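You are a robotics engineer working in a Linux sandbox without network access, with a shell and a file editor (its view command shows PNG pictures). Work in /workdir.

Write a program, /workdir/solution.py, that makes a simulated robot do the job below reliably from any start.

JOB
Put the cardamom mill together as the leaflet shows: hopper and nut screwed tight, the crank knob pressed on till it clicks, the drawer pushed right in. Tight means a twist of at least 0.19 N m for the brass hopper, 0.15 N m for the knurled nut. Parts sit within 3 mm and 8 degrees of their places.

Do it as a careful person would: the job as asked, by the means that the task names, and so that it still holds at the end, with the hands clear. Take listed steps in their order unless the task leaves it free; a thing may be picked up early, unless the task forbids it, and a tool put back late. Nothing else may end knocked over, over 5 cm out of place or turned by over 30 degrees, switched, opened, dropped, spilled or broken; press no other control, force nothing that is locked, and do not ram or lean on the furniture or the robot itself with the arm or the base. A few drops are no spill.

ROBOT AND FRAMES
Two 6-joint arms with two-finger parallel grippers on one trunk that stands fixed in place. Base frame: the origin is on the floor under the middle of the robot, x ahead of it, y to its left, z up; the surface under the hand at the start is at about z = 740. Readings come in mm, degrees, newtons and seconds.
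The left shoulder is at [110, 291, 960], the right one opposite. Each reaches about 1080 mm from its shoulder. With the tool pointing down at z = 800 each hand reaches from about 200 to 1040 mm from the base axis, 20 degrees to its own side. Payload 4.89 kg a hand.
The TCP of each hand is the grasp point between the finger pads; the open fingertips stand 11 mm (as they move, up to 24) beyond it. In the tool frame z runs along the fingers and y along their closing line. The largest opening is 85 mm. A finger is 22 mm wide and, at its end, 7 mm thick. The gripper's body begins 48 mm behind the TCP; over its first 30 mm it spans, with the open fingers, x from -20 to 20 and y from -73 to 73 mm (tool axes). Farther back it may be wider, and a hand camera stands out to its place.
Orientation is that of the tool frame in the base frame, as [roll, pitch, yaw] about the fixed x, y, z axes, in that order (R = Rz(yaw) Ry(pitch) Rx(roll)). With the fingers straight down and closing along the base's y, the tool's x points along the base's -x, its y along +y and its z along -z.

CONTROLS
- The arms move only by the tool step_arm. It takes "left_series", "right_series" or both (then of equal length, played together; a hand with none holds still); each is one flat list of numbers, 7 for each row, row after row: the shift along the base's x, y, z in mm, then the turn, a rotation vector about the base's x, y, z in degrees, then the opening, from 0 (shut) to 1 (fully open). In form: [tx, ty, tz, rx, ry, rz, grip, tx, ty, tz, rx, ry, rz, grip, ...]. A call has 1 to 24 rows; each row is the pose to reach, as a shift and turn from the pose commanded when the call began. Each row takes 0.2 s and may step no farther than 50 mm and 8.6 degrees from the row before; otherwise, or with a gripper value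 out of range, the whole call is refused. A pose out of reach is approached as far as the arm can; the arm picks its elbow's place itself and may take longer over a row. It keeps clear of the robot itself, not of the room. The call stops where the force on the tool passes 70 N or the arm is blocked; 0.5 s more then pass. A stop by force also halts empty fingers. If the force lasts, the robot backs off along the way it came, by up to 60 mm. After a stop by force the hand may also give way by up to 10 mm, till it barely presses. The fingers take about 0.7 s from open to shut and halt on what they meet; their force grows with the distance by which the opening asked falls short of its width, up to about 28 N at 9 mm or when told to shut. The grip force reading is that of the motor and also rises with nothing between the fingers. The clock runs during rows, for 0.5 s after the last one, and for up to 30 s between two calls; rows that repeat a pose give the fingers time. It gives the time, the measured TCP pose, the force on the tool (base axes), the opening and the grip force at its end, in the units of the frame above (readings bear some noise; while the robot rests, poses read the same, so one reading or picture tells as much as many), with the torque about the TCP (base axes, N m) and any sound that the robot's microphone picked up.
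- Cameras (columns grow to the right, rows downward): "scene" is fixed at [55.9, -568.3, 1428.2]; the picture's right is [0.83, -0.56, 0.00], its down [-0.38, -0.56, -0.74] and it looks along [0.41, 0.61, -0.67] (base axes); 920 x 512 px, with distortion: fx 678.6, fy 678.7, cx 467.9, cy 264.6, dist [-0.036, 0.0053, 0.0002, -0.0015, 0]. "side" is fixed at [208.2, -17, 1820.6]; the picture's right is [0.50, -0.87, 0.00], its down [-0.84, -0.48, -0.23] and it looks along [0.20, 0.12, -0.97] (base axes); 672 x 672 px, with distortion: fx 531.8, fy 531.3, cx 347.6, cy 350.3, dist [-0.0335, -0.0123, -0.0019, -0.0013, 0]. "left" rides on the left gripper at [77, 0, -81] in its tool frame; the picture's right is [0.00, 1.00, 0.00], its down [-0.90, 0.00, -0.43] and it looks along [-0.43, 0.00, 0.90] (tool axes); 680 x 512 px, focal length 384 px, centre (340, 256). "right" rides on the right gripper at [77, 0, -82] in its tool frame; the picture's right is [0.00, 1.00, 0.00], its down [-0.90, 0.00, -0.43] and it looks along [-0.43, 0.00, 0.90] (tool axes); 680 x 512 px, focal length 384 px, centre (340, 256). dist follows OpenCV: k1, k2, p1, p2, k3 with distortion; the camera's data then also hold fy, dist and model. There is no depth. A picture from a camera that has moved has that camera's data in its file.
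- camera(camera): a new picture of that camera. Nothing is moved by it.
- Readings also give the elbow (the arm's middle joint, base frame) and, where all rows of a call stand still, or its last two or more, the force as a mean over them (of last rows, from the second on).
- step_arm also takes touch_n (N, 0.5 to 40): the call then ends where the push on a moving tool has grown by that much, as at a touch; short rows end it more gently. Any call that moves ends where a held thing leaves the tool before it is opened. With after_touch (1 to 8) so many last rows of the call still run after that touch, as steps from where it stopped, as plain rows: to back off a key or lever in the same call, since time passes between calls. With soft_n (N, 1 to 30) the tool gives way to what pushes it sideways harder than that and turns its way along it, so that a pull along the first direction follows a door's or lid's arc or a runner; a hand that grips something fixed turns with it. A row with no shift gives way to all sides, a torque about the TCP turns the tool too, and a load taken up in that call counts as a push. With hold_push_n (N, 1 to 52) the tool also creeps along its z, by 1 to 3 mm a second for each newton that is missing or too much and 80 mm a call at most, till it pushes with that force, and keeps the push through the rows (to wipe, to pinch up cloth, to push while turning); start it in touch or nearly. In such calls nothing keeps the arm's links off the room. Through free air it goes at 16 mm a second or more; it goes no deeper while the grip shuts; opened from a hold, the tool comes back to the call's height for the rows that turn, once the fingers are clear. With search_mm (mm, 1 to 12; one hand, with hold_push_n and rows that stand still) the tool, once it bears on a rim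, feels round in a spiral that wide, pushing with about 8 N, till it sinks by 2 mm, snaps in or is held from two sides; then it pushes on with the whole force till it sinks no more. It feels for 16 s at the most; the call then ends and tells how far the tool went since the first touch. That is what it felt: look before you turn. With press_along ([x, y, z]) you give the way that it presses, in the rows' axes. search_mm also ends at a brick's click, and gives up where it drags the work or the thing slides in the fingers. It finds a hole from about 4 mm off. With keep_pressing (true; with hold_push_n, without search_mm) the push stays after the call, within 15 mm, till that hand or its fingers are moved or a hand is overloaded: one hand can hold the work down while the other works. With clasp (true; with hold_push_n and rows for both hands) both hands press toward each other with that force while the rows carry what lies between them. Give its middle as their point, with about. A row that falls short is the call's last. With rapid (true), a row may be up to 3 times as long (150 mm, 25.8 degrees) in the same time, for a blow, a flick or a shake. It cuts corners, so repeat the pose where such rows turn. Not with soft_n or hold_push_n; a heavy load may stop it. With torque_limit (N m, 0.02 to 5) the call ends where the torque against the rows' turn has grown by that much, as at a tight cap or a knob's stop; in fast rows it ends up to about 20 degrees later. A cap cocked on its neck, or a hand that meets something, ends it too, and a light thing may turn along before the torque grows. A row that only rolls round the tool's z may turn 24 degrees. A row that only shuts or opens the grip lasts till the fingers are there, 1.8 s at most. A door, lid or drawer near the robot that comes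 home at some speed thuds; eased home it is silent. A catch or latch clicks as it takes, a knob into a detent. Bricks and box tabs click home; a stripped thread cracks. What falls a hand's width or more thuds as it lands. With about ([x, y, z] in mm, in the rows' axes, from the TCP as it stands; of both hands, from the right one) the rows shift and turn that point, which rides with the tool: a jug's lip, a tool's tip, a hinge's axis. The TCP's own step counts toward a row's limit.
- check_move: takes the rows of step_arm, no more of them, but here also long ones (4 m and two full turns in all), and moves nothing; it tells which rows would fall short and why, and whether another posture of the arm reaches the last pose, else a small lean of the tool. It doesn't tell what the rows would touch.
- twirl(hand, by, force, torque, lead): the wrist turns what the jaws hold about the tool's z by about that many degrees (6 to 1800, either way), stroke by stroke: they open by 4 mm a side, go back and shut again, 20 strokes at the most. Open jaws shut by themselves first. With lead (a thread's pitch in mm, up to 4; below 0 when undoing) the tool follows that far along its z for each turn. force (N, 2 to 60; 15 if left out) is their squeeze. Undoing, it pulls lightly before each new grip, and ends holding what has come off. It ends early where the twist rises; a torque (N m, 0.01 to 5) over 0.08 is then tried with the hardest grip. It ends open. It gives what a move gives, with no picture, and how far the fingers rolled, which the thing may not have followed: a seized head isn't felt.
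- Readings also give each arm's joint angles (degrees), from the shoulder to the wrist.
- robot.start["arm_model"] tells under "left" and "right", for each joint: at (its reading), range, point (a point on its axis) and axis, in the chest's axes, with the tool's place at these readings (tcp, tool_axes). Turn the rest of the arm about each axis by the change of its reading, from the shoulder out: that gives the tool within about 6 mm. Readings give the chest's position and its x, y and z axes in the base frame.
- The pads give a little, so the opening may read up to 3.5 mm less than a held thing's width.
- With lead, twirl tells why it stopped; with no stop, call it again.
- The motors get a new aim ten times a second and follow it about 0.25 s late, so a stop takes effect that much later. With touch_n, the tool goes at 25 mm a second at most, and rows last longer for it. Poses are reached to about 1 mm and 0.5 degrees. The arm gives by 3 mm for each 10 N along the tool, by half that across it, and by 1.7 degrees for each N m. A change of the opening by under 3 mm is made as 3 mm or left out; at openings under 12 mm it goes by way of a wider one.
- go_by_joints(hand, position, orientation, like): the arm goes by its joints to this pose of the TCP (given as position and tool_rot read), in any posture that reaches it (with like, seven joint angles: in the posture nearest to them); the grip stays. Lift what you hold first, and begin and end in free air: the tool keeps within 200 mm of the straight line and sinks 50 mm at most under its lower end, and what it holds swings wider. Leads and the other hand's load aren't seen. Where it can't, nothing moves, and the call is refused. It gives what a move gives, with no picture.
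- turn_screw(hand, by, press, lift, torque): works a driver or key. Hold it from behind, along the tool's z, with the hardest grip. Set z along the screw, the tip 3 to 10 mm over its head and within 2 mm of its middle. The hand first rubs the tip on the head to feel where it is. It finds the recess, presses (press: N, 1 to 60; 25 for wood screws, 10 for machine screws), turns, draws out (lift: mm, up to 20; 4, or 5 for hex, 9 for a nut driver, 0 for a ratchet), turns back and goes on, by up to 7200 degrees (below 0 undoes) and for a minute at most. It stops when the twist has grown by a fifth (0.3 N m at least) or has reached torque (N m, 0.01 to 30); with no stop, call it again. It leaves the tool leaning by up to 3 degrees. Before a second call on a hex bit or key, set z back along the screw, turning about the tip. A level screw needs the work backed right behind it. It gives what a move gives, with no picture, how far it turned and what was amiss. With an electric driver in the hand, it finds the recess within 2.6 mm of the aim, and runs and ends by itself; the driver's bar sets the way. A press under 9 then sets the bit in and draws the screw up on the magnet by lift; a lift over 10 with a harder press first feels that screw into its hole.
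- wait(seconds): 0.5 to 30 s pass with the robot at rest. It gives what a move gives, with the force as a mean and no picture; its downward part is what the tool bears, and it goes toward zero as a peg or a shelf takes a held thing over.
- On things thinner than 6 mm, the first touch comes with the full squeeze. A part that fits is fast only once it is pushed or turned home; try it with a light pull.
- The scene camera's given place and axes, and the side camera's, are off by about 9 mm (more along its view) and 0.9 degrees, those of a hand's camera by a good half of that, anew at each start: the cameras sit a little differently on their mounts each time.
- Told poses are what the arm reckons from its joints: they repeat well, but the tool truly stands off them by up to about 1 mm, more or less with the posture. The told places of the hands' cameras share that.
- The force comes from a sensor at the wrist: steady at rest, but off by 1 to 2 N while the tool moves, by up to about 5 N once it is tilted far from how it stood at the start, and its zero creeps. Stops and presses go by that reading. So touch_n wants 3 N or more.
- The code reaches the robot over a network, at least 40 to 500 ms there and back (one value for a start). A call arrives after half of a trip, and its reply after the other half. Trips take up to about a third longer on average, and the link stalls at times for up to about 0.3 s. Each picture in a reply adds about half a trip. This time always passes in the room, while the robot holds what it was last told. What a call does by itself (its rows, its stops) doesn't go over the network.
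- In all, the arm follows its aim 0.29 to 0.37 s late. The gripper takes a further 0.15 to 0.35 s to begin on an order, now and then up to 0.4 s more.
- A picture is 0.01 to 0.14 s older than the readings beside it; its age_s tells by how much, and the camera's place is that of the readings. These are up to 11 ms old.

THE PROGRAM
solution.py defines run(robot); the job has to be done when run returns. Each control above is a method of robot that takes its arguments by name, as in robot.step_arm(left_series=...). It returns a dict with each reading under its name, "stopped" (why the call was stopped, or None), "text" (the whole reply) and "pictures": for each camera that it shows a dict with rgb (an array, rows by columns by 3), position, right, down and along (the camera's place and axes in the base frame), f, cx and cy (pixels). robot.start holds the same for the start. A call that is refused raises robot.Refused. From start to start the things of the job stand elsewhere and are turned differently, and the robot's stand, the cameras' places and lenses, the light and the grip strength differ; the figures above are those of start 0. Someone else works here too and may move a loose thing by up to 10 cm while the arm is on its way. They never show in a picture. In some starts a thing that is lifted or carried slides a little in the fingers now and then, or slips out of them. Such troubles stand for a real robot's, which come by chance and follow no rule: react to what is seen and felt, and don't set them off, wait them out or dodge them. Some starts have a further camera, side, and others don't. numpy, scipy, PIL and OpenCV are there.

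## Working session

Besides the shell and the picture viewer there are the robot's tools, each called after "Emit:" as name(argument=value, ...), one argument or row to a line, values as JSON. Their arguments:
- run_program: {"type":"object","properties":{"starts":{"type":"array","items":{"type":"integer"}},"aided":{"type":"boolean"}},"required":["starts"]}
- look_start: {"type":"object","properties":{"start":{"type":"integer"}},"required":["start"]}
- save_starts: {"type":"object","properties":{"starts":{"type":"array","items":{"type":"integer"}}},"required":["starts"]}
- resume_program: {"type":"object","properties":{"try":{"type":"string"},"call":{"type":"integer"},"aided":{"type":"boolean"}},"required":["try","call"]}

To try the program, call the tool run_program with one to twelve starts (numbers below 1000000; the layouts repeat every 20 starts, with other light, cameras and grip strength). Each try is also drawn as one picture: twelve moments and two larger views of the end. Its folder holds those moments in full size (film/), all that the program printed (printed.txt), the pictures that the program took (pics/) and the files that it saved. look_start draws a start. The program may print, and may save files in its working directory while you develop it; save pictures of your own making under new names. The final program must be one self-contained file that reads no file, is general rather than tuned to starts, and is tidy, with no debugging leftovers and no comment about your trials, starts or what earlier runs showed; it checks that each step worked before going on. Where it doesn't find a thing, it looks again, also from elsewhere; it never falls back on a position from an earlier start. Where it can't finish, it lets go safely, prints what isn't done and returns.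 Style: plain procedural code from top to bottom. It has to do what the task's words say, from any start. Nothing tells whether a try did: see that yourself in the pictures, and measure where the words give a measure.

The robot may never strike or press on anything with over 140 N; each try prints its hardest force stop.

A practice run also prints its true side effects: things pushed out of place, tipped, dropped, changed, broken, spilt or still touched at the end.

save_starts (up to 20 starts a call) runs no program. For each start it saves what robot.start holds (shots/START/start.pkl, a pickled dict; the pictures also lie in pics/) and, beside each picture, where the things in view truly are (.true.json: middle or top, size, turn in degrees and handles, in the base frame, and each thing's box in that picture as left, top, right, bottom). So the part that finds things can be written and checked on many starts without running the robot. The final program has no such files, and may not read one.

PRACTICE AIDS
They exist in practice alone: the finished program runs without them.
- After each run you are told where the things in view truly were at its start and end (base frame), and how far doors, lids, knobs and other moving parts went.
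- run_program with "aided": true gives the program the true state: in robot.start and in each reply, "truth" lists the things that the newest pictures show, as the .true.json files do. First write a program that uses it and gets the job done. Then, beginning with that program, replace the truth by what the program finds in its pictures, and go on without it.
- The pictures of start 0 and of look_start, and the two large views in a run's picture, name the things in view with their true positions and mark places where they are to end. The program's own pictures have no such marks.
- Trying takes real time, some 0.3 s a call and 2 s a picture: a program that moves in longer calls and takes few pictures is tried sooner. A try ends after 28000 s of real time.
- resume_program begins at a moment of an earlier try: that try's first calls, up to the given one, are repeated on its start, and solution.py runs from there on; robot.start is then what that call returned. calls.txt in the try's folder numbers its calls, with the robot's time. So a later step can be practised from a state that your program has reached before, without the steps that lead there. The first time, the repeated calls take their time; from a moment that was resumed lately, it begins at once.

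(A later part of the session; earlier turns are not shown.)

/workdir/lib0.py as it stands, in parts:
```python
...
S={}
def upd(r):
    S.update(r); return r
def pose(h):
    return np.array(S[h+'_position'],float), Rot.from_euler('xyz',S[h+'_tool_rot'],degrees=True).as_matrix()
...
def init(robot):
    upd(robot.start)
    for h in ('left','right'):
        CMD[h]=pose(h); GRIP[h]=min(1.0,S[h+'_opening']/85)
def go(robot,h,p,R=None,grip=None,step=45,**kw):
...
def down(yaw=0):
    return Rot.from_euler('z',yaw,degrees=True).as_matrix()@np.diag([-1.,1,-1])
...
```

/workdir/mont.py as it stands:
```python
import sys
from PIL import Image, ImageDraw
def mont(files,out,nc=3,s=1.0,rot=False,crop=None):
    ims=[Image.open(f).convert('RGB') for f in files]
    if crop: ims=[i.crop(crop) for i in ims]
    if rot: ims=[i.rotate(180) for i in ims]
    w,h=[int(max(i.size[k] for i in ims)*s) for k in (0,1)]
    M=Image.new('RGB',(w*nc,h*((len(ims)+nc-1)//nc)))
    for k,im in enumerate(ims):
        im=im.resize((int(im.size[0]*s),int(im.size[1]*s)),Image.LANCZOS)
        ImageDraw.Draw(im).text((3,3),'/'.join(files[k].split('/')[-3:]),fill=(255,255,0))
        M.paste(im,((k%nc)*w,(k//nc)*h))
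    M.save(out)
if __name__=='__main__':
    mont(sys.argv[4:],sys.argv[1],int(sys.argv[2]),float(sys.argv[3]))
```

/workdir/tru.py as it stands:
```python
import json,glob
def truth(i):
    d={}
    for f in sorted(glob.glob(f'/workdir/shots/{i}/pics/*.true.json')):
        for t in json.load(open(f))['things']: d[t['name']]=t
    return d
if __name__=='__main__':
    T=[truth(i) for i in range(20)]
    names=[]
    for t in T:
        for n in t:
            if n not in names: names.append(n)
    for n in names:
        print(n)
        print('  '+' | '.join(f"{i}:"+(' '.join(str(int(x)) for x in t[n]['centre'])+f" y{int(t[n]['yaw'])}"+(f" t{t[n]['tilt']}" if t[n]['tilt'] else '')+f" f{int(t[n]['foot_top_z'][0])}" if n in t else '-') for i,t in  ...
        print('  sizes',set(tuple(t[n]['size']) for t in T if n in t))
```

View /workdir/v/a.png

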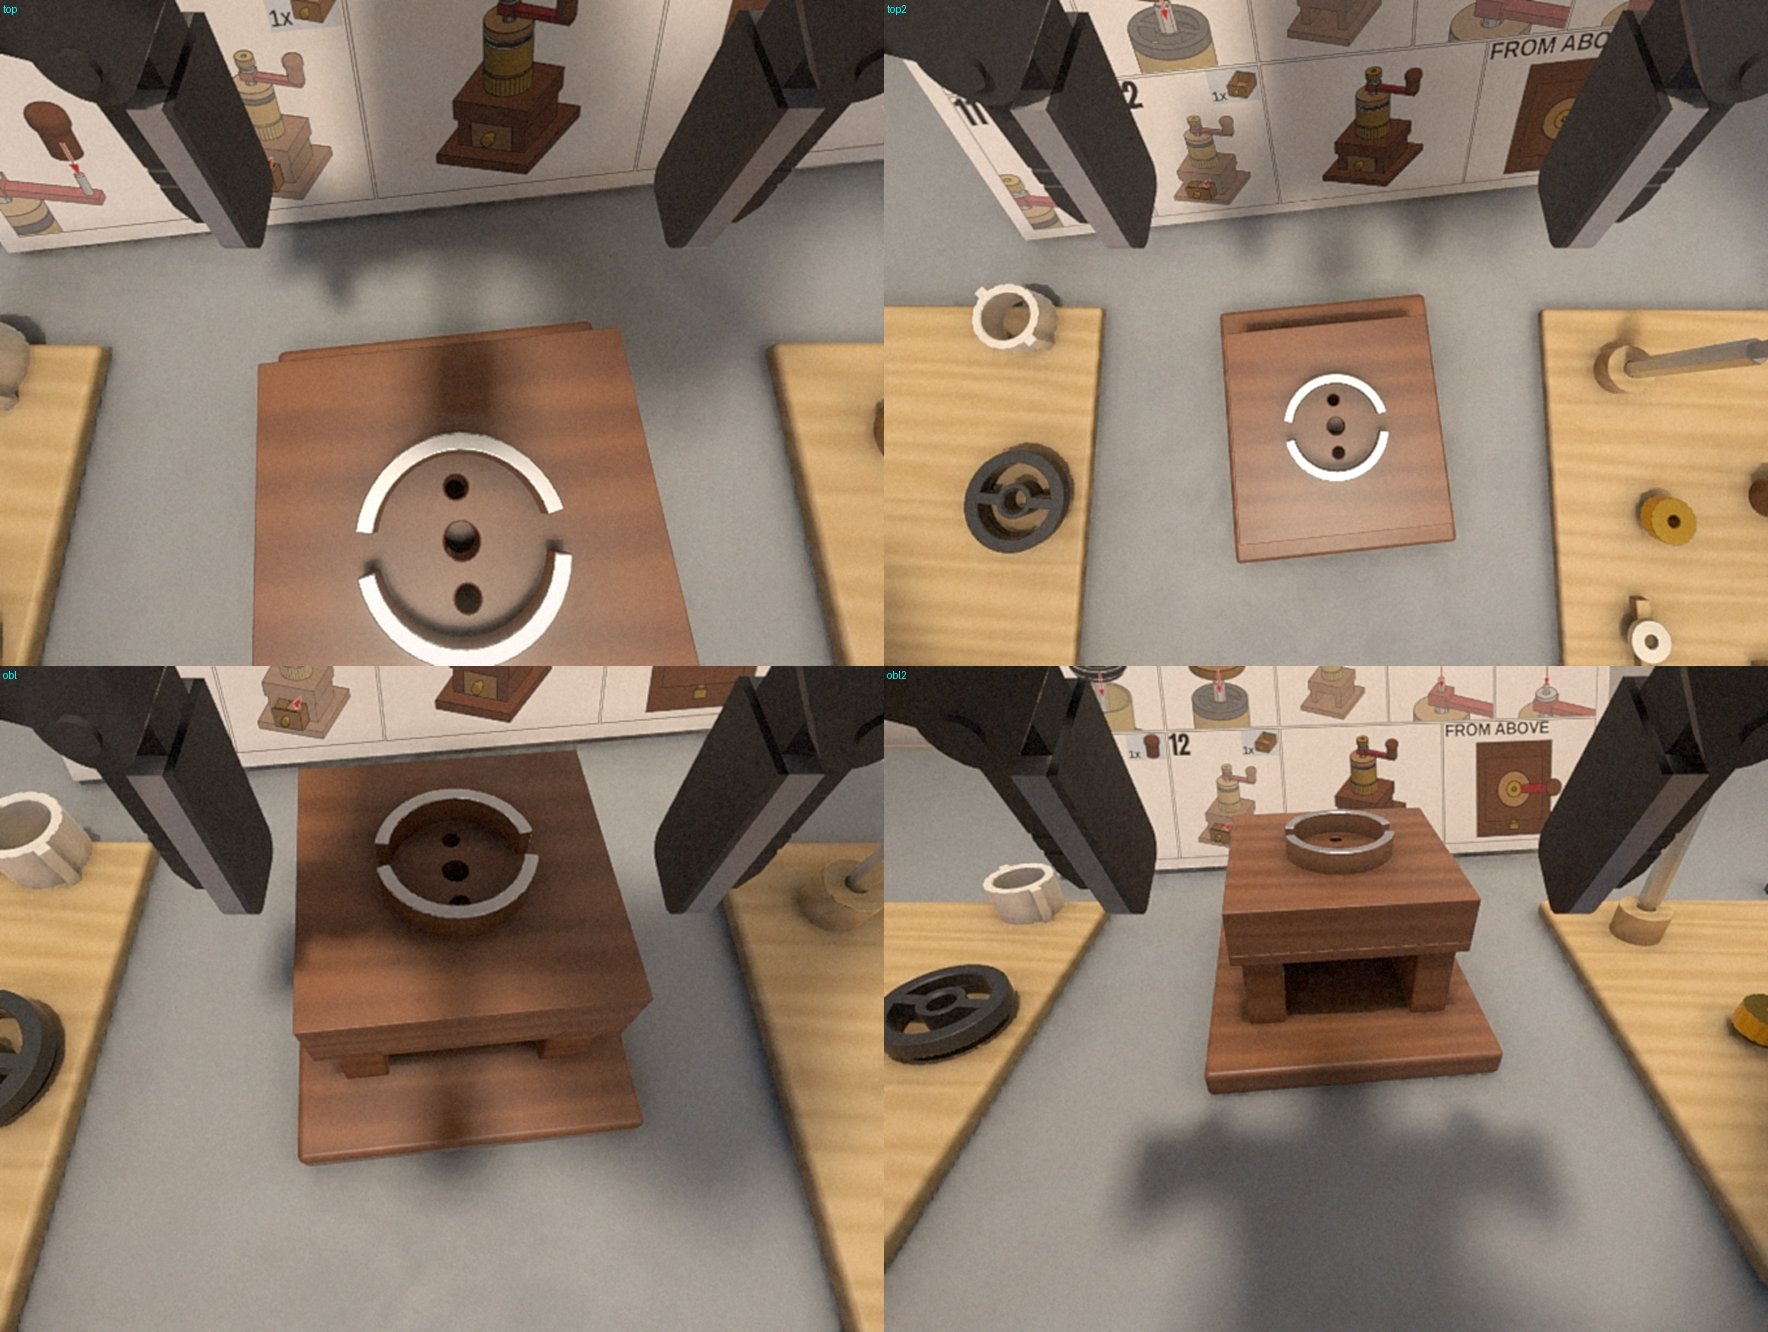

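View /workdir/v/b.png

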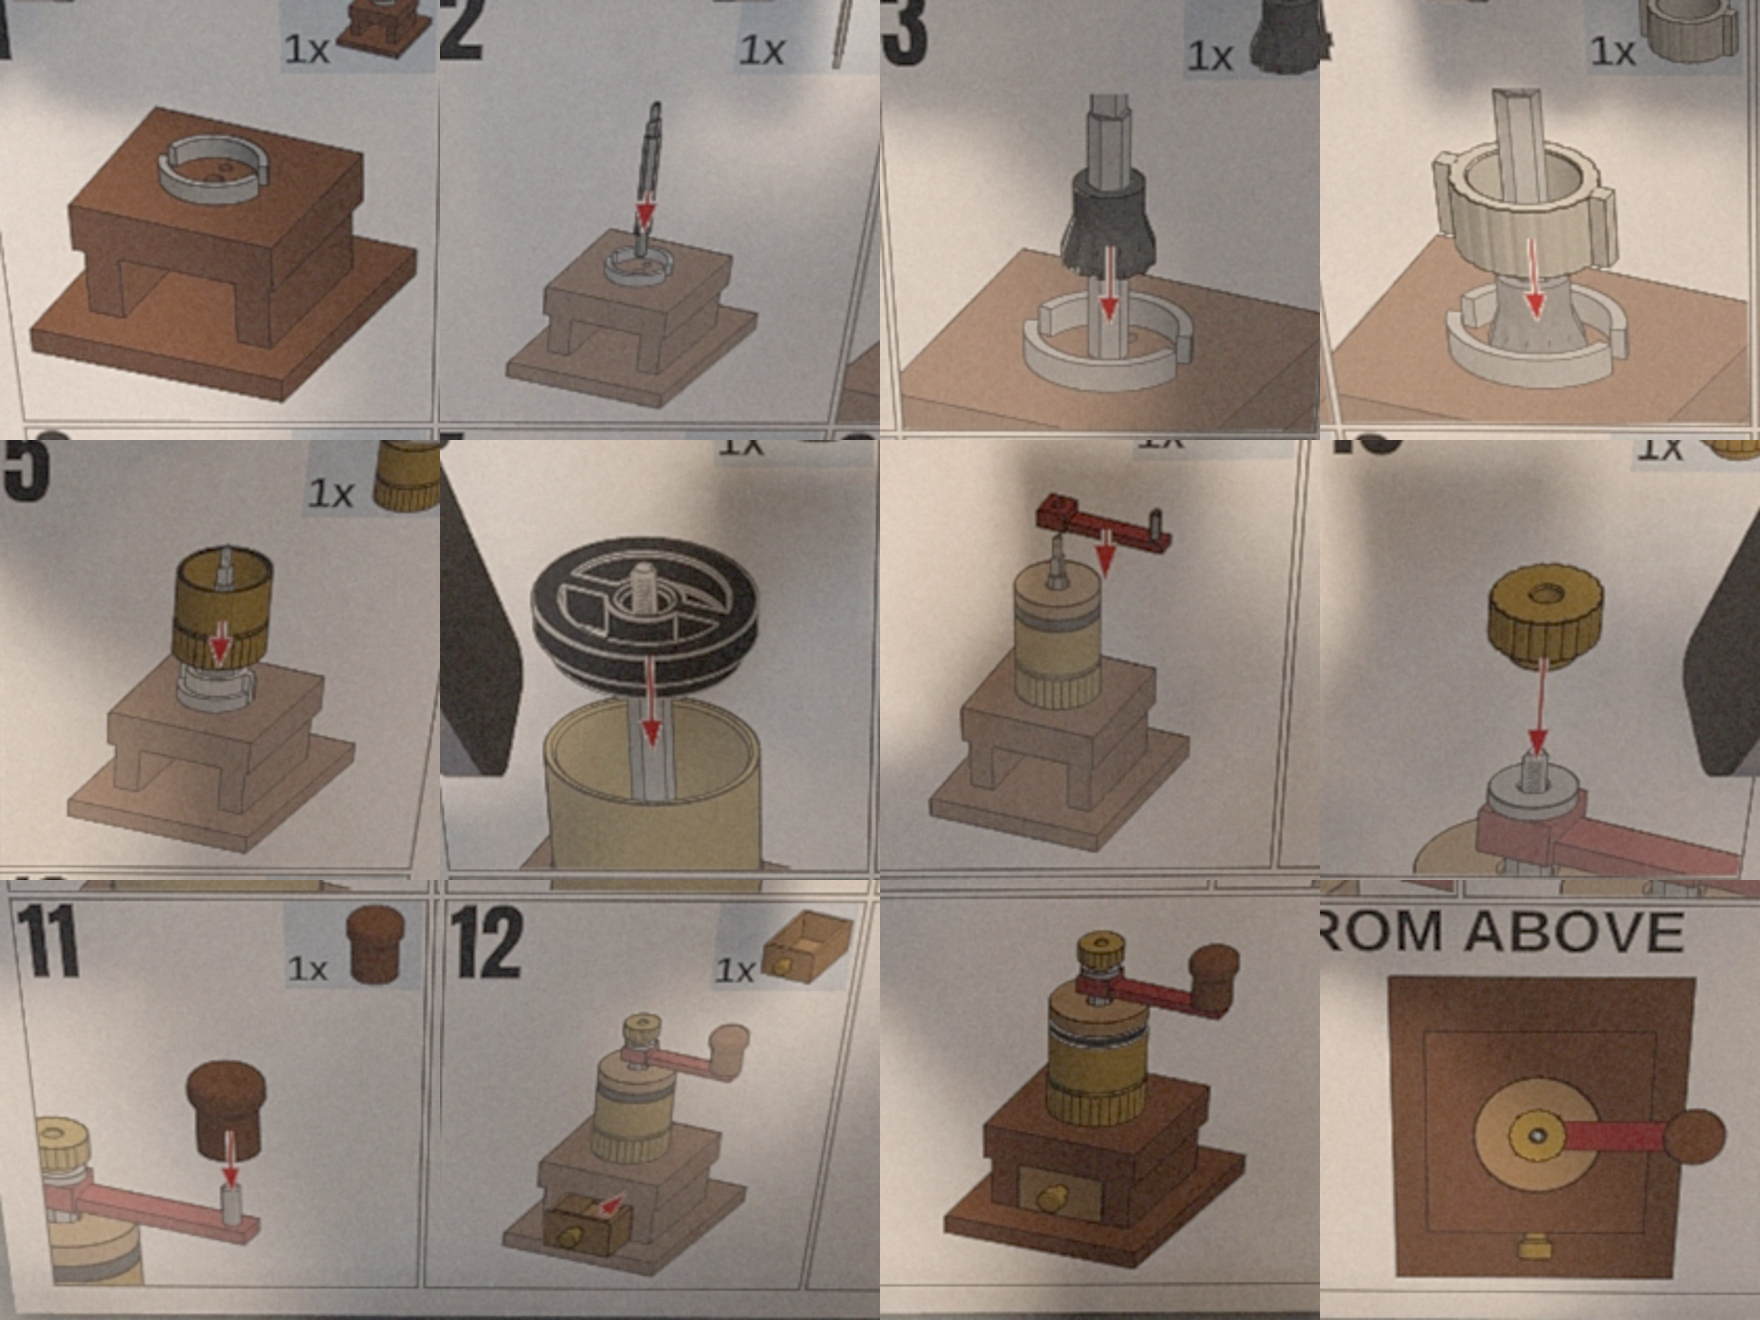

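```bash
cd /workdir; cat lib0.py > solution.py; cat >> solution.py <<'E'
def run(robot):
    init(robot)
    h='right'
    tg=np.array([480,-20,980.])
    np.set_printoptions(precision=2,suppress=True)
    def err(tg,R):
        p,Rm=pose(h); return p-tg, Rot.from_matrix(Rm@R.T).as_rotvec(degrees=True)
    for k in range(6):
        r=go(robot,h,tg,down(0)); print('iter',k,*err(tg,down(0)),r['clock'],r[h+'_contact_force'])
    for k in range(3):
        r=upd(robot.wait(seconds=0.5)); print('wait',*err(tg,down(0)),r[h+'_contact_force'],r[h+'_torque'])
    for k in range(3):
        r=upd(robot.step_arm(right_series=[0,0,0,0,0,0,1])); print('zero',*err(tg,down(0)),r[h+'_contact_force'],r[h+'_torque'])
    for k in range(8):
        r=upd(robot.step_arm(right_series=[0.25,0,0,0,0,0,1])); print('x+.25',*err(tg,down(0)))
    for k in range(8):
        r=upd(robot.step_arm(right_series=[-0.25,0,0,0,0,0,1])); print('x-.25',*err(tg,down(0)))
    for k in range(5):
        r=upd(robot.step_arm(right_series=[0,0,-10,0,0,0,1])); print('z-10',*err(tg,down(0)))
    for k in range(5):
        r=upd(robot.step_arm(right_series=[0,0,10,0,0,0,1])); print('z+10',*err(tg,down(0)))
    for k in range(4):
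        r=upd(robot.step_arm(right_series=[0,0,0,0,0,8,1])); print('rz+8',*err(tg,down(0)))
    for k in range(4):
        r=upd(robot.step_arm(right_series=[0,0,0,0,0,-8,1])); print('rz-8',*err(tg,down(0)))
    for k in range(4):
        r=upd(robot.step_arm(right_series=[0,30*(-1)**k,0,0,0,0,1])); print('y',*err(tg,down(0)))
        r=upd(robot.wait(seconds=0.5)); print('  wait',*err(tg,down(0)))
    for k in range(2):
        c=robot.camera(camera=h); print(c['text'],c['taken']); print({a:b for a,b in c['pictures'][h].items() if a!='rgb'}, S[h+'_position'],S[h+'_tool_rot'])
    print(robot.check_move(right_series=[0,0,-100,0,0,170,1,-300,0,-100,0,0,0,1]))
    print([m for m in dir(robot) if not m.startswith('_')])
E
```

```text
(no output)
```

Emit:
run_program(
  starts=[0],
  aided=true,
)

```text
start 0: the program ran to its end; ended at 76 s after 57 calls; force stops 0; side effects: none; picture: runs/004_start0/film.png
truly, at the start (base frame, mm): mill cabinet middle [482.0, 92.0, 783.0], turned -84.0 degrees; mill shaft middle [515.0, -83.0, 815.0], turned -90.0 degrees; cone burr middle [578.0, -221.0, 753.0], turned -50.0 degrees; ring burr middle [544.0, 286.0, 761.0], turned -132.0 degrees; bearing ring middle [438.0, 275.0, 757.0], turned -95.0 degrees; hopper lid middle [304.0, 429.0, 755.0], turned -54.0 degrees; crank arm middle [368.0, -220.0, 760.0], turned 47.0 degrees; thick washer middle [365.0, -83.0, 760.0], turned -90.0 degrees; mill drawer middle [268.0, 311.0, 767.0], turned 116.0 degrees; brass hopper middle [508.0, 477.0, 769.0], turned -60.0 degrees; knurled nut middle [429.0, -100.0, 757.0], turned 13.0 degrees; crank knob middle [440.0, -167.0, 767.0], turned 90.0 degrees; leaflet middle [721.0, 98.0, 873.0], turned -83.0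 degrees; draining board middle [405.0, -125.0, 753.0], turned -90.0 degrees; bamboo board middle [405.0, 335.0, 745.0], turned -90.0 degrees
truly, at the end (base frame, mm): mill cabinet middle [482.0, 92.0, 783.0], turned -84.0 degrees; mill shaft middle [515.0, -83.0, 815.0], turned -90.0 degrees; cone burr middle [578.0, -221.0, 753.0], turned -50.0 degrees; ring burr middle [544.0, 286.0, 761.0], turned -132.0 degrees; bearing ring middle [438.0, 275.0, 757.0], turned -95.0 degrees; hopper lid middle [304.0, 429.0, 755.0], turned -54.0 degrees; crank arm middle [368.0, -220.0, 760.0], turned 47.0 degrees; thick washer middle [365.0, -83.0, 760.0], turned -90.0 degrees; mill drawer middle [268.0, 311.0, 767.0], turned 116.0 degrees; brass hopper middle [508.0, 477.0, 769.0], turned -60.0 degrees; knurled nut middle [429.0, -100.0, 757.0], turned 13.0 degrees; crank knob middle [440.0, -167.0, 767.0], turned 90.0 degrees; draining board middle [405.0, -125.0, 753.0], turned -90.0 degrees; leaflet middle [721.0, 98.0, 873.0], turned -83.0 degrees; bamboo board middle [405.0, 335.0, 745.0], turned -90.0 degrees
'position': array([ 403.4,  -20.4, 1061.5]), 'right': array([-0.,  1.,  0.]), 'down': array([0.9 , 0.  , 0.43]), 'along': array([ 0.43,  0.  , -0.9 ]), 'f': 383.8, 'cx': 340.0, 'cy': 256.0, 'age_s': 0.106} [479.4, -19.9, 980.3] [-180.0, 0.0, -179.9]
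{'stopped': None, 'text': 'every row is in reach', 'every row is in reach': '', 'truth': [{'name': 'mill cabinet', 'centre': [482.0, 92.0, 783.0], 'size': [130.0, 150.0, 86.0], 'yaw': -84.0, 'tilt': 0, 'foot_top_z': [740.0, 826.0]}, {'name': 'mill shaft', 'centre': [515.0, -83.0, 815.0], 'size': [10.0, 12.0, 130.0], 'yaw': -90.0, 'tilt': 0, 'foot_top_z': [750.0, 879.0]}, {'name': 'cone burr', 'centre': [578.0, -221.0, 753.0], 'size': [27.0, 25.0, 26.0], 'yaw': -50.0, 'tilt': 0, 'foot_top_z': [740.0, 766.0]}, {'name': 'ring burr', 'centre': [544.0, 286.0, 761.0], 'size': [48.0, 39.0, 22.0], 'yaw': -132.0, 'tilt': 0, 'foot_top_z': [750.0, 772.0]}, {'name': 'bearing ring', 'centre': [438.0, 275.0, 757.0], 'size': [57.0, 57.0, 14.0], 'yaw': -95.0, 'tilt': 0, 'foot_top_z': [750.0, 764.0]}, {'name': 'hopper lid', 'centre': [304.0, 429.0, 755.0], 'size': [57.0, 57.0, 10.0], 'yaw': -54.0, 'tilt': 0, 'foot_top_z': [750.0, 760.0]}, {'name': 'crank arm', 'centre': [368.0, -220.0, 760.0], 'size': [88.0, 20.0, 24.0], 'yaw': 47.0, 'tilt': 12, 'foot_top_z': [740.0, 780.0]}, {'name': 'thick washer', 'centre': [365.0, -83.0, 760.0], 'size': [22.0, 22.0, 4.0], 'yaw': -90.0, 'tilt': 0, 'foot_top_z': [758.0, 762.0]}, {'name': 'mill drawer', 'centre': [268.0, 311.0, 767.0], 'size': [56.0, 98.0, 35.0], 'yaw': 116.0, 'tilt': 0, 'foot_top_z': [750.0, 785.0]}, {'name': 'brass hopper', 'centre': [508.0, 477.0, 769.0], 'size': [58.0, 58.0, 58.0], 'yaw': -60.0, 'tilt': 0, 'foot_top_z': [740.0, 798.0]}, {'name': 'knurled nut', 'centre': [429.0, -100.0, 757.0], 'size': [26.0, 26.0, 15.0], 'yaw': 13.0, 'tilt': 0, 'foot_top_z': [750.0, 765.0]}, {'name': 'crank knob', 'centre': [440.0, -167.0, 767.0], 'size': [28.0, 28.0, 34.0], 'yaw': 90.0, 'tilt': 0, 'foot_top_z': [750.0, 784.0]}, {'name': 'draining board',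 'centre': [405.0, -125.0, 753.0], 'size': [170.0, 300.0, 27.0], 'yaw': -90.0, 'tilt': 0, 'foot_top_z': [740.0, 767.0]}, {'name': 'leaflet', 'centre': [721.0, 98.0, 873.0], 'size': [420.0, 193.0, 265.0], 'yaw': -83.0, 'tilt': 0, 'foot_top_z': [740.0, 1005.0]}, {'name': 'bamboo board', 'centre': [405.0, 335.0, 745.0], 'size': [190.0, 300.0, 10.0], 'yaw': -90.0, 'tilt': 0, 'foot_top_z': [740.0, 750.0]}], 'pictures': {}}
['Refused', 'start']
```

```bash
cd /workdir; cat runs/004_start0/printed.txt | head -40; python3 - <<'E'
import pickle,numpy as np
np.set_printoptions(precision=4,suppress=True,linewidth=200)
from scipy.spatial.transform import Rotation as Rot
for i in range(20):
    s=pickle.load(open(f'shots/{i}/start.pkl','rb'))
    o=''
    for h in('left','right'):
        p=s['pictures'][h];R=np.array(s['arm_model'][h]['tool_axes']).T
        o+=f" {np.array(s[h+'_position']).round()} {(R.T@(p['position']-s[h+'_position'])).round(1)} {R.T@p['along']} f{p['f']} {p['rgb'].shape[:2]} {p['cx']} {'dist' in p}"
    print(i,o,s['chest position'],'side' in s['pictures'])
E
```

```text
iter 0 [-0.1  0.2  0.3] [-0.1 -0.   0. ] 1.6 [1.1, -0.2, 0.5]
iter 1 [0.  0.1 0.2] [-0. -0.  0.] 2.9 [0.7, -0.5, 0.4]
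iter 2 [-0.1  0.2 -1. ] [-0. -0.  0.] 4.3 [1.0, 0.4, 0.9]
iter 3 [ 0.8 -0.3  0. ] [-0. -0.  0.] 5.7 [0.7, 0.5, 0.4]
iter 4 [-0.2  0.   0.1] [-0. -0.  0.] 6.9 [0.2, -0.2, 0.3]
iter 5 [-0.2  0.   0.1] [-0. -0.  0.] 8.2 [0.4, -0.3, 0.2]
wait [-0.2  0.   0.1] [-0. -0.  0.] [0.6, -0.1, 0.2] [0.02, 0.09, -0.02]
wait [-0.2  0.   0.1] [-0. -0.  0.] [0.5, -0.1, 0.1] [0.03, 0.08, -0.02]
wait [-0.2  0.   0.1] [-0. -0.  0.] [0.6, -0.1, 0.4] [0.02, 0.09, -0.02]
zero [-0.2  0.   0.1] [-0. -0.  0.] [0.4, -0.1, -0.1] [0.03, 0.08, -0.01]
zero [-0.2  0.   0.1] [-0. -0.  0.] [0.6, 0.0, 0.2] [0.01, 0.11, -0.03]
zero [-0.2  0.   0.1] [-0. -0.  0.] [0.4, -0.2, 0.0] [0.05, 0.06, -0.02]
x+.25 [-0.2  0.   0.1] [-0. -0.  0.]
x+.25 [-0.2  0.   0.1] [-0. -0.  0.]
x+.25 [-0.2  0.   0.1] [-0. -0.  0.]
x+.25 [-0.2  0.   0.1] [-0. -0.  0.]
x+.25 [ 0.9 -0.2  0.2] [-0. -0.  0.]
x+.25 [ 0.9 -0.2  0.2] [-0. -0.  0.]
x+.25 [ 0.9 -0.2  0.2] [-0. -0.  0.]
x+.25 [ 0.9 -0.2  0.2] [-0. -0.  0.]
x-.25 [ 0.9 -0.2  0.2] [-0. -0.  0.]
x-.25 [ 0.9 -0.2  0.2] [-0. -0.  0.]
x-.25 [ 0.9 -0.2  0.2] [-0. -0.  0.]
x-.25 [ 0.9 -0.2  0.2] [-0. -0.  0.]
x-.25 [ 0.9 -0.2  0.2] [-0. -0.  0.]
x-.25 [-0.1  0.2  0.2] [-0. -0.  0.]
x-.25 [-0.1  0.2  0.2] [-0. -0.  0.]
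x-.25 [-0.1  0.2  0.2] [-0. -0.  0.]
z-10 [-0.6 -0.6 -9.8] [-0. -0.  0.]
z-10 [ -0.3   0.  -19.9] [-0.   0.1  0. ]
z-10 [ -0.5  -0.2 -29.5] [-0. -0.  0.]
z-10 [ -0.6  -0.3 -39.8] [-0.   0.1  0. ]
z-10 [ -0.2   0.  -49.2] [-0. -0.  0.]
z+10 [ -0.3  -0.2 -39.8] [-0. -0.  0.]
z+10 [ -0.5  -0.2 -29.6] [-0. -0.  0.]
z+10 [ -0.5  -0.1 -19.7] [-0. -0.  0.]
z+10 [ -0.5  -0.2 -10.1] [-0. -0.  0.]
z+10 [-0.6 -0.2  0.6] [-0. -0.  0.]
rz+8 [-0.5 -0.2  0.4] [0. 0. 8.]
rz+8 [-0.5 -0.2  0.5] [ 0.1   0.01 16.  ]
0  [ 621.  496. 1103.] [ 77.8   0.1 -81.4] [-0.4313  0.0014  0.9021] f383.8 (512, 680) 340.0 False [ 555.  -78. 1076.] [ 76.   -0.3 -81.2] [-0.4315  0.0012  0.9022] f383.8 (512, 680) 340.0 False [-0.0, 0.0, 960.1] True
1  [ 613.  348. 1114.] [ 76.6  -1.  -81.1] [-0.4303  0.      0.9027] f383.8 (512, 680) 340.0 False [ 555.  -82. 1069.] [ 76.8   1.1 -81.2] [-0.4305  0.0003  0.9026] f383.8 (512, 680) 340.0 False [-0.1, 0.2, 960.0] True
2  [ 546.  414. 1083.] [ 76.4  -0.9 -81.1] [-0.4298  0.0001  0.9029] f383.8 (512, 680) 340.0 False [ 547. -122. 1094.] [ 77.2   0.6 -81.3] [-0.43   -0.0001  0.9029] f383.8 (512, 680) 340.0 False [-0.2, -0.0, 959.9] True
3  [ 632.  289. 1074.] [ 76.8  -0.7 -81.3] [-0.43    0.0008  0.9027] f383.8 (512, 680) 340.0 False [ 533. -172. 1035.] [ 77.1   0.7 -81.4] [-0.4301  0.0009  0.9028] f383.8 (512, 680) 340.0 False [-0.0, -0.0, 959.8] True
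4  [ 669.  412. 1095.] [ 76.4   0.5 -81.4] [-0.4317 -0.0004  0.902 ] f383.8 (512, 680) 340.0 False [ 543. -140. 1038.] [ 77.4  -0.4 -81.3] [-0.4312 -0.0005  0.9022] f383.8 (512, 680) 340.0 False [0.2, 0.0, 960.0] True
5  [ 635.  332. 1085.] [ 75.8  -0.2 -80.9] [-0.4304  0.0008  0.9027] f383.8 (512, 680) 340.0 False [ 674. -301. 1042.] [ 77.8   0.5 -81.5] [-0.4301  0.0004  0.9028] f383.8 (512, 680) 340.0 False [-0.1, 0.1, 960.1] True
6  [ 640.  402. 1113.] [ 76.1   0.4 -81.2] [-0.4299  0.0015  0.9029] f383.8 (512, 680) 340.0 False [ 519. -212. 1070.] [ 77.3  -0.6 -81.4] [-0.4299  0.0015  0.9028] f383.8 (512, 680) 340.0 False [0.0, -0.1, 959.9] True
7  [ 504.  245. 1050.] [ 76.9  -1.  -81.4] [-0.4303 -0.0008  0.9026] f383.8 (512, 680) 340.0 False [ 592. -263. 1039.] [ 76.7   0.9 -81.1] [-0.43   -0.0008  0.9028] f383.8 (512, 680) 340.0 False [0.0, -0.1, 959.9] True
8  [ 456.  380. 1096.] [ 76.7   0.8 -81.2] [-0.432  -0.0001  0.9019] f383.8 (512, 680) 340.0 False [ 547. -123. 1062.] [ 77.   -1.  -81.3] [-0.4317 -0.0003  0.902 ] f383.8 (512, 680) 340.0 False [-0.2, 0.0, 960.1] True
9  [ 611.  323. 1116.] [ 77.5   0.6 -81.2] [-0.4301  0.0011  0.9028] f383.8 (512, 680) 340.0 False [ 581. -206. 1104.] [ 76.2  -0.4 -81. ] [-0.4299  0.0007  0.9029] f383.8 (512, 680) 340.0 False [0.1, -0.0, 960.1] True
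10  [ 625.  332. 1031.] [ 77.6  -0.5 -81.2] [-0.4301 -0.0007  0.9028] f383.8 (512, 680) 340.0 False [ 667. -168. 1022.] [ 76.4   0.4 -81.3] [-0.4301 -0.0006  0.9028] f383.8 (512, 680) 340.0 False [0.0, 0.1, 960.1] True
11  [ 624.  238. 1096.] [ 76.5  -0.7 -81.4] [-0.4316  0.0007  0.9021] f383.8 (512, 680) 340.0 False [ 612. -271. 1016.] [ 77.2   0.9 -81.5] [-0.4317  0.0005  0.902 ] f383.8 (512, 680) 340.0 False [-0.0, -0.2, 959.9] True
12  [ 561.  286. 1045.] [ 76.9  -0.8 -81.2] [-0.4302  0.      0.9027] f383.8 (512, 680) 340.0 False [ 532. -176. 1096.] [ 76.4   0.7 -81.3] [-0.43    0.0002  0.9028] f383.8 (512, 680) 340.0 False [0.1, 0.1, 959.9] True
13  [ 661.  409. 1040.] [ 76.    0.1 -81.3] [-0.4314 -0.      0.9022] f383.8 (512, 680) 340.0 False [ 624. -229. 1046.] [ 77.7   0.  -81.5] [-0.4312 -0.      0.9023] f383.8 (512, 680) 340.0 False [0.0, -0.0, 960.0] True
14  [ 510.  361. 1073.] [ 76.1   0.  -81.3] [-0.4309 -0.0009  0.9024] f383.8 (512, 680) 340.0 False [ 586. -127. 1031.] [ 77.3  -0.1 -81.2] [-0.431  -0.001   0.9023] f383.8 (512, 680) 340.0 False [0.0, -0.1, 960.0] True
15  [ 542.  419. 1090.] [ 77.5  -0.7 -81. ] [-0.4295  0.0001  0.9031] f383.8 (512, 680) 340.0 False [ 651. -115. 1020.] [ 76.3   0.5 -81.3] [-0.4298 -0.0002  0.9028] f383.8 (512, 680) 340.0 False [-0.1, -0.1, 960.0] True
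16  [ 676.  175. 1023.] [ 76.4   0.6 -81.4] [-0.43    0.0013  0.9028] f383.8 (512, 680) 340.0 False [ 587. -344. 1057.] [ 77.2  -0.6 -81.5] [-0.43    0.0013  0.9028] f383.8 (512, 680) 340.0 False [0.2, -0.0, 960.0] True
17  [ 529.  186. 1100.] [ 77.2   1.  -81.3] [-0.4317 -0.0009  0.902 ] f383.8 (512, 680) 340.0 False [ 680. -268. 1055.] [ 76.5  -1.  -81.2] [-0.4316 -0.0008  0.9021] f383.8 (512, 680) 340.0 False [-0.0, -0.2, 959.9] True
18  [ 618.  218. 1053.] [ 77.8  -0.1 -81.2] [-0.4294  0.0002  0.9031] f383.8 (512, 680) 340.0 False [ 504. -247. 1048.] [ 76.1   0.  -81.4] [-0.4295  0.      0.9031] f383.8 (512, 680) 340.0 False [0.1, 0.1, 959.9] True
19  [ 593.  211. 1106.] [ 77.5   0.5 -81.4] [-0.4295  0.0014  0.9031] f383.8 (512, 680) 340.0 False [ 524. -198. 1039.] [ 76.3  -0.4 -81.2] [-0.4294  0.0009  0.9031] f383.8 (512, 680) 340.0 False [-0.1, -0.2, 960.1] True
```

```bash
cd /workdir; sed -n 41,60p runs/004_start0/printed.txt | cut -c1-300; python3 - <<'E'
import pickle,numpy as np,glob,os
np.set_printoptions(precision=4,suppress=True,linewidth=200)
for f in sorted(glob.glob('runs/003_start0/*.pkl'),key=os.path.getmtime):
    p,(t,R),_=pickle.load(open(f,'rb'))
    print(f[16:].ljust(24),t,(R.T@(p['position']-t)).round(1),R.T@p['along'],R.T@p['right'])
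E
```

```text
rz+8 [-0.5 -0.2  0.5] [ 0.1   0.02 23.9 ]
rz+8 [-0.5 -0.2  0.5] [ 0.1   0.03 31.9 ]
rz-8 [-0.5 -0.2  0.5] [ 0.  0. 24.]
rz-8 [-0.5 -0.2  0.5] [-0.  -0.  15.8]
rz-8 [-0.5 -0.2  0.5] [-0.  -0.   8.1]
rz-8 [-0.5 -0.2  0.5] [-0.  -0.   0.1]
y [-0.6 29.4  0.2] [-0.1 -0.   0.1]
  wait [-0.7 30.   0.3] [-0.  -0.   0.1]
y [-0.3 -0.2  0.4] [0.2 0.  0.1]
  wait [-0.4  0.1  0.3] [-0.  -0.   0.1]
y [-0.3 29.7  0.2] [-0.1 -0.   0.1]
  wait [-0.6 30.2  0.1] [-0.  -0.   0.1]
y [-0.6  0.   0.3] [0.1 0.  0.1]
  wait [-0.6  0.1  0.3] [-0.  -0.   0.1]
taken 
{'position': array([ 403.4,  -20.4, 1061.5]), 'right': array([-0.,  1.,  0.]), 'down': array([0.9 , 0.  , 0.43]), 'along': array([ 0.43,  0.  , -0.9 ]), 'f': 383.8, 'cx': 340.0, 'cy': 256.0, 'age_s': 0.134} [479.4, -19.9, 980.3] [-180.0, 0.0, -179.9]
taken 
{'position': array([ 403.4,  -20.4, 1061.5]), 'right': array([-0.,  1.,  0.]), 'down': array([0.9 , 0.  , 0.43]), 'along': array([ 0.43,  0.  , -0.9 ]), 'f': 383.8, 'cx': 340.0, 'cy': 256.0, 'age_s': 0.106} [479.4, -19.9, 980.3] [-180.0, 0.0, -179.9]
{'stopped': None, 'text': 'every row is in reach', 'every row is in reach': '', 'truth': [{'name': 'mill cabinet', 'centre': [482.0, 92.0, 783.0], 'size': [130.0, 150.0, 86.0], 'yaw': -84.0, 'tilt': 0, 'foot_top_z': [740.0, 826.0]}, {'name': 'mill shaft', 'centre': [515.0, -83.0, 815.0], 'size': [10
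['Refused', 'start']
cone_burr_top.pkl        [ 646.5 -220.5  800. ] [ 75.9  -0.4 -81.2] [-0.4306  0.0019  0.9026] [-0.0008  1.     -0.0026]
cone_burr_obl.pkl        [ 534.  -220.8  790.6] [ 76.2  -0.4 -81.4] [-0.432   0.0014  0.9018] [ 0.0002  1.     -0.0015]
crank_knob_top.pkl       [ 463.7 -232.4  814. ] [ 76.3   0.6 -81.3] [-0.4286  0.0008  0.9035] [-0.0009  1.     -0.0014]
crank_knob_obl.pkl       [ 396.  -166.9  805.8] [ 76.4  -0.1 -81.1] [-0.4321  0.0021  0.9018] [ 0.0004  1.     -0.0021]
crank_arm_top.pkl        [ 436.6 -219.9  807.1] [ 76.1  -0.6 -81.4] [-0.4309  0.0025  0.9025] [ 0.0008  1.     -0.0024]
crank_arm_obl.pkl        [ 324.6 -219.5  799.2] [ 76.3  -0.3 -81. ] [-0.4311  0.0006  0.9023] [-0.0005  1.     -0.0009]
knurled_nut_top.pkl      [ 452.3 -165.   815.9] [ 76.2   1.2 -81.5] [-0.4284  0.0003  0.9036] [-0.0014  1.     -0.0011]
knurled_nut_obl.pkl      [385.6 -99.7 795.2] [ 76.1  -0.3 -81.4] [-0.4309  0.0007  0.9024] [-0.0004  1.     -0.0011]
thick_washer_top.pkl     [434.1 -82.5 806.8] [ 76.   -0.3 -81.4] [-0.4314  0.0019  0.9021] [-0.0007  1.     -0.0023]
thick_washer_obl.pkl     [321.7 -82.5 798.7] [ 76.4  -0.3 -81.2] [-0.4312  0.0006  0.9023] [-0.0004  1.     -0.0009]
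ring_burr_top.pkl        [612.1 286.7 807.9] [ 77.4   0.  -81.1] [-0.4307  0.0025  0.9025] [ 0.0006  1.     -0.0024]
ring_burr_obl.pkl        [500.2 285.7 799.3] [ 77.8   0.3 -81.1] [-0.432   0.0018  0.9019] [-0.0002  1.     -0.0022]
brass_hopper_top.pkl     [577.  477.2 840.5] [ 77.7   0.1 -81.1] [-0.4311  0.0011  0.9022] [ 0.0002  1.     -0.001 ]
brass_hopper_obl.pkl     [446.  476.5 825. ] [ 77.7   0.5 -81.5] [-0.4311  0.0009  0.9023] [-0.0005  1.     -0.0013]
bearing_ring_top.pkl     [506.9 274.8 804.4] [ 77.7   0.5 -81.1] [-0.4314  0.0009  0.9021] [-0.0003  1.     -0.0012]
bearing_ring_obl.pkl     [394.6 274.6 795.3] [ 77.9   0.4 -81.1] [-0.4321  0.0014  0.9018] [-0.0005  1.     -0.0018]
hopper_lid_top.pkl       [373.  428.2 801.1] [ 77.7   0.3 -81.2] [-0.4315  0.0005  0.9021] [-0.0006  1.     -0.0008]
hopper_lid_obl.pkl       [313.1 428.7 797.8] [ 78.   -0.1 -81.2] [-0.431   0.0022  0.9024] [ 0.0008  1.     -0.002 ]
mill_drawer_top.pkl      [337.4 310.5 814.8] [ 78.    0.4 -80.7] [-0.435  -0.0003  0.9005] [0.0041 0.9999 0.0022]
mill_drawer_obl.pkl      [280.5 311.1 809.7] [ 77.7  -0.1 -81.1] [-0.4306  0.0021  0.9025] [ 0.0005  1.     -0.002 ]
mill_shaft_top.pkl       [583.8 -82.9 912. ] [ 76.   -0.4 -81.4] [-0.4314  0.0012  0.9022] [-0.0008  1.     -0.0018]
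mill_shaft_obl.pkl       [485.5 -82.6 894.4] [ 76.2  -0.1 -81.3] [-0.4313  0.0015  0.9022] [ 0.0006  1.     -0.0014]
mill_shaft_obl2.pkl      [435.7 -82.8 878.4] [ 76.3  -0.2 -81.2] [-0.4305  0.0021  0.9027] [ 0.0005  1.     -0.0022]
mill_cabinet_top.pkl     [550.8  91.7 862.8] [ 76.2  -0.2 -81.4] [-0.4309  0.0009  0.9025] [ 0.      1.     -0.0009]
mill_cabinet_top2.pkl    [534.2  92.4 967.2] [ 76.1  -0.3 -81.6] [-0.4306  0.0014  0.9025] [-0.0005  1.     -0.0018]
mill_cabinet_obl.pkl     [448.8  91.6 864.3] [ 76.2  -0.3 -81.6] [-0.432   0.0011  0.9019] [ 0.0005  1.     -0.0009]
mill_cabinet_obl2.pkl    [360.   91.9 871. ] [ 75.9  -0.3 -80.8] [-0.4307  0.0008  0.9025] [-0.0011  1.     -0.0014]
```

```bash
cd /workdir
cat > m0.py <<'E'
import numpy as np, pickle, cv2
from scipy.spatial.transform import Rotation as Rot
np.set_printoptions(precision=2,suppress=True,linewidth=200)
S={}
AIM={}
GRIP={}
X,Y,Z=np.eye(3)
DOWN=np.diag([-1.,1,-1])
def rot(v): return Rot.from_rotvec(v,degrees=True).as_matrix()
def rotvec(R): return Rot.from_matrix(R).as_rotvec(degrees=True)
def unit(v): return np.asarray(v,float)/np.linalg.norm(v)
def frame(p=(0,0,0),R=np.eye(3)):
    T=np.eye(4);T[:3,:3]=R;T[:3,3]=p;return T
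def tool(h): return frame(S[h+'_position'],Rot.from_euler('xyz',S[h+'_tool_rot'],degrees=True).as_matrix())
def swing(a,b):
    c=np.cross(a,b);s=np.linalg.norm(c)
    return c/max(s,1e-9)*np.degrees(np.arctan2(s,a@b))
def split(T):
    sw=swing(-Z,T[:3,2]);y=rot(-sw)@T[:3,1]
    return np.r_[T[:3,3],sw[:2],np.degrees(np.arctan2(-y[0],y[1]))]
def join(v): return frame(v[:3],rot([v[3],v[4],0])@rot(Z*v[5])@DOWN)
def at(p,yaw=0,lean=0): return frame(p,rot(Z*yaw)@rot(Y*lean)@DOWN)
def init(robot):
    S.update(robot.start);S['robot']=robot
    for h in('left','right'): AIM[h]=tool(h);GRIP[h]=min(1.,S[h+'_opening']/85)
def send(h,poses,**kw):
    rows=[]
    for T in poses: rows+=[*(T[:3,3]-AIM[h][:3,3]),*rotvec(T[:3,:3]@AIM[h][:3,:3].T),GRIP[h]]
    r=S['robot'].step_arm(**{h+'_series':[float(x) for x in rows]},**kw);S.update(r)
    now=tool(h);T=poses[-1]
    if r['stopped'] or np.linalg.norm(now[:3,3]-T[:3,3])>1.5 and np.linalg.norm(S[h+'_contact_force'])<4: AIM[h]=now
    else:
        AIM[h]=T.copy()
        if np.linalg.norm(S[h+'_contact_force'])<2.5: AIM[h][:3,3]+=0.25*(now[:3,3]-T[:3,3])
    return r
def move(h,*goals,step=45,turn=8,settle=2,**kw):
    path=[];a=split(AIM[h])
    for g in goals:
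        b=split(g);n=int(max(1,np.ceil(np.linalg.norm((b-a)[:3])/step),np.ceil(np.linalg.norm((b-a)[3:])/turn)))
        path+=[join(a+(b-a)*i/n) for i in range(1,n+1)];a=b
    path+=[path[-1]]*settle
    for i in range(0,len(path),20):
        r=send(h,path[i:i+20],**kw)
        if r['stopped']: break
    return r
def grip(h,mm):
    GRIP[h]=float(np.clip(mm/85,0,1));send(h,[AIM[h]]);return S[h+'_opening']
MOUNT=frame([76.8,0,-81.25],rot(Y*-25.5)@np.array([[0,-1,0],[1,0,0],[0,0,1.]]))
def viewpose(target,dist,yaw,lean=0,slant=0,side=0):
    """camera at dist from target; the ray leans by slant (along the tool's yaw) and side from the vertical"""
    T=at([0,0,0],yaw,lean)
    d=rot(Z*yaw)@rot(X*side)@rot(Y*-slant)@-Z
    T[:3,3]=np.array(target)-d*dist-T[:3,:3]@MOUNT[:3,3]
    return T
N=[0]
def snap(h,name=None,cam=None):
    r=S['robot'].camera(camera=cam or h);p=r['pictures'][cam or h]
    N[0]+=1
    d=dict(p,tool=tool(h),hand=h,opening=S[h+'_opening'],truth=r.get('truth'),tools={k:tool(k) for k in('left','right')},name=name)
    pickle.dump(d,open(f'v{N[0]:03d}_{h}_{name}.pkl','wb'))
    return d
E
cat m0.py > solution.py; cat >> solution.py <<'E'
def run(robot):
    init(robot)
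    T={t['name']:np.array(t['centre']) for t in robot.start['truth']}
    for h,s in(('right',-1),('left',1)):
        c=np.array([480,50+s*180,1045.])
        for yaw in (-150,-90,-30,30,90,150):
            move(h,at(c,yaw));snap(h,'cal')
        for yaw,lean,dx,dy in((90,25,0,0),(0,25,100,0),(0,25,0,s*120),(0,25,-60,-s*80),(-90,25,0,0),(0,-20,-80,0)):
            move(h,at(c+[dx,dy,0],yaw,lean));snap(h,'cal')
        names=['cone burr','crank knob','crank arm','knurled nut','thick washer'] if s<0 else ['ring burr','brass hopper','bearing ring','hopper lid','mill drawer']
        for n in names:
            if s<0: yaws={'cone burr':(-90,30,110),'crank knob':(90,0),'crank arm':(-50,40,130),'knurled nut':(0,),'thick washer':(0,-90)}[n]
            else: yaws={'ring burr':(0,-90),'brass hopper':(0,-90),'bearing ring':(90,-90),'hopper lid':(-90,120),'mill drawer':(-150,120,-90)}[n]
            for yaw in yaws:
                g=viewpose(T[n],175 if s<0 else 190,yaw,-25,68)
                up=g.copy();up[2,3]=960;a=AIM[h].copy();a[2,3]=960
                r=move(h,a,up,g);print(n,yaw,g[:3,3],r[h+'_position'],r['stopped'])
                snap(h,n.replace(' ','_'))
        a=AIM[h].copy();a[2,3]=1000
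        move(h,a,at([450,s*300,1045]))
    h='right'
    for yaw in(0,60,120,-90):
        g=viewpose(T['mill cabinet']+[0,0,20],230,yaw,-20,60);up=g.copy();up[2,3]=1000;a=AIM[h].copy();a[2,3]=1000
        r=move(h,a,up,g);print(yaw,g[:3,3],r[h+'_position'],r['stopped']);snap(h,'cab')
    a=AIM[h].copy();a[2,3]=1050
    move(h,a,at([450,-130,1080],90,-55))
    move('left',at([450,150,1030],0))
    snap(h,'gripper')
    move('left',at([450,150,1030],90))
    for w in(85,60,40,20,0):
        grip('left',w);print(w,S['left_opening'],S['left_grip_force']);snap(h,'gripper');snap('left','fingers')
E
```

```text
(no output)
```

Emit:
run_program(
  starts=[0],
  aided=true,
)

```text
start 0: the program crashed; ended at 98 s after 43 calls; force stops 0; side effects: none; picture: runs/005_start0/film.png
truly, at the start (base frame, mm): mill cabinet middle [482.0, 92.0, 783.0], turned -84.0 degrees; mill shaft middle [515.0, -83.0, 815.0], turned -90.0 degrees; cone burr middle [578.0, -221.0, 753.0], turned -50.0 degrees; ring burr middle [544.0, 286.0, 761.0], turned -132.0 degrees; bearing ring middle [438.0, 275.0, 757.0], turned -95.0 degrees; hopper lid middle [304.0, 429.0, 755.0], turned -54.0 degrees; crank arm middle [368.0, -220.0, 760.0], turned 47.0 degrees; thick washer middle [365.0, -83.0, 760.0], turned -90.0 degrees; mill drawer middle [268.0, 311.0, 767.0], turned 116.0 degrees; brass hopper middle [508.0, 477.0, 769.0], turned -60.0 degrees; knurled nut middle [429.0, -100.0, 757.0], turned 13.0 degrees; crank knob middle [440.0, -167.0, 767.0], turned 90.0 degrees; leaflet middle [721.0, 98.0, 873.0], turned -83.0 degrees; draining board middle [405.0, -125.0, 753.0], turned -90.0 degrees; bamboo board middle [405.0, 335.0, 745.0], turned -90.0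 degrees
truly, at the end (base frame, mm): mill cabinet middle [482.0, 92.0, 783.0], turned -84.0 degrees; mill shaft middle [515.0, -83.0, 815.0], turned -90.0 degrees; cone burr middle [578.0, -221.0, 753.0], turned -50.0 degrees; ring burr middle [544.0, 286.0, 761.0], turned -132.0 degrees; bearing ring middle [438.0, 275.0, 757.0], turned -95.0 degrees; hopper lid middle [304.0, 429.0, 755.0], turned -54.0 degrees; crank arm middle [368.0, -220.0, 760.0], turned 47.0 degrees; thick washer middle [365.0, -83.0, 760.0], turned -90.0 degrees; mill drawer middle [268.0, 311.0, 767.0], turned 116.0 degrees; brass hopper middle [508.0, 477.0, 769.0], turned -60.0 degrees; knurled nut middle [429.0, -100.0, 757.0], turned 13.0 degrees; crank knob middle [440.0, -167.0, 767.0], turned 90.0 degrees; draining board middle [405.0, -125.0, 753.0], turned -90.0 degrees; bamboo board middle [405.0, 335.0, 745.0], turned -90.0 degrees
cone burr -90 [ 578.   -162.68  777.38] [578.4, -162.6, 777.8] None
cone burr 30 [ 527.5  -250.16  777.38] [527.4, -250.3, 776.6] None
cone burr 110 [ 597.94 -275.8   777.38] [597.4, -275.8, 777.1] None
crank knob 90 [ 440.   -225.32  791.38] [440.2, -224.9, 791.5] None
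crank knob 0 [ 381.68 -167.    791.38] [381.8, -166.9, 791.3] None
crank arm -50 [ 330.52 -175.33  784.38] [330.5, -175.6, 784.7] None
Traceback (most recent call last):
  File "solution.py", line 78, in run
    r=move(h,a,up,g);print(n,yaw,g[:3,3],r[h+'_position'],r['stopped'])
  File "solution.py", line 43, in move
    r=send(h,path[i:i+20],**kw)
  File "solution.py", line 29, in send
    r=S['robot'].step_arm(**{h+'_series':[float(x) for x in rows]},**kw);S.update(r)
Refused: row 1 steps farther than a row can; nothing moved
```

```bash
cd /workdir; python3 - <<'E'
for f in('m0.py','solution.py'):
    s=open(f).read()
    s=s.replace("def send(h,poses,**kw):","def send(h,poses,last=True,**kw):")
    s=s.replace("    if r['stopped'] or np","    if not last and not r['stopped']:\n        AIM[h]=T.copy()\n        if np.linalg.norm(now[:3,3]-T[:3,3])>2: print('lag',now[:3,3]-T[:3,3],r['text'][-300:])\n    elif r['stopped'] or np")
    s=s.replace("r=send(h,path[i:i+20],**kw)","r=send(h,path[i:i+20],i+20>=len(path),**kw)")
    open(f,'w').write(s)
E
```

```text
(no output)
```

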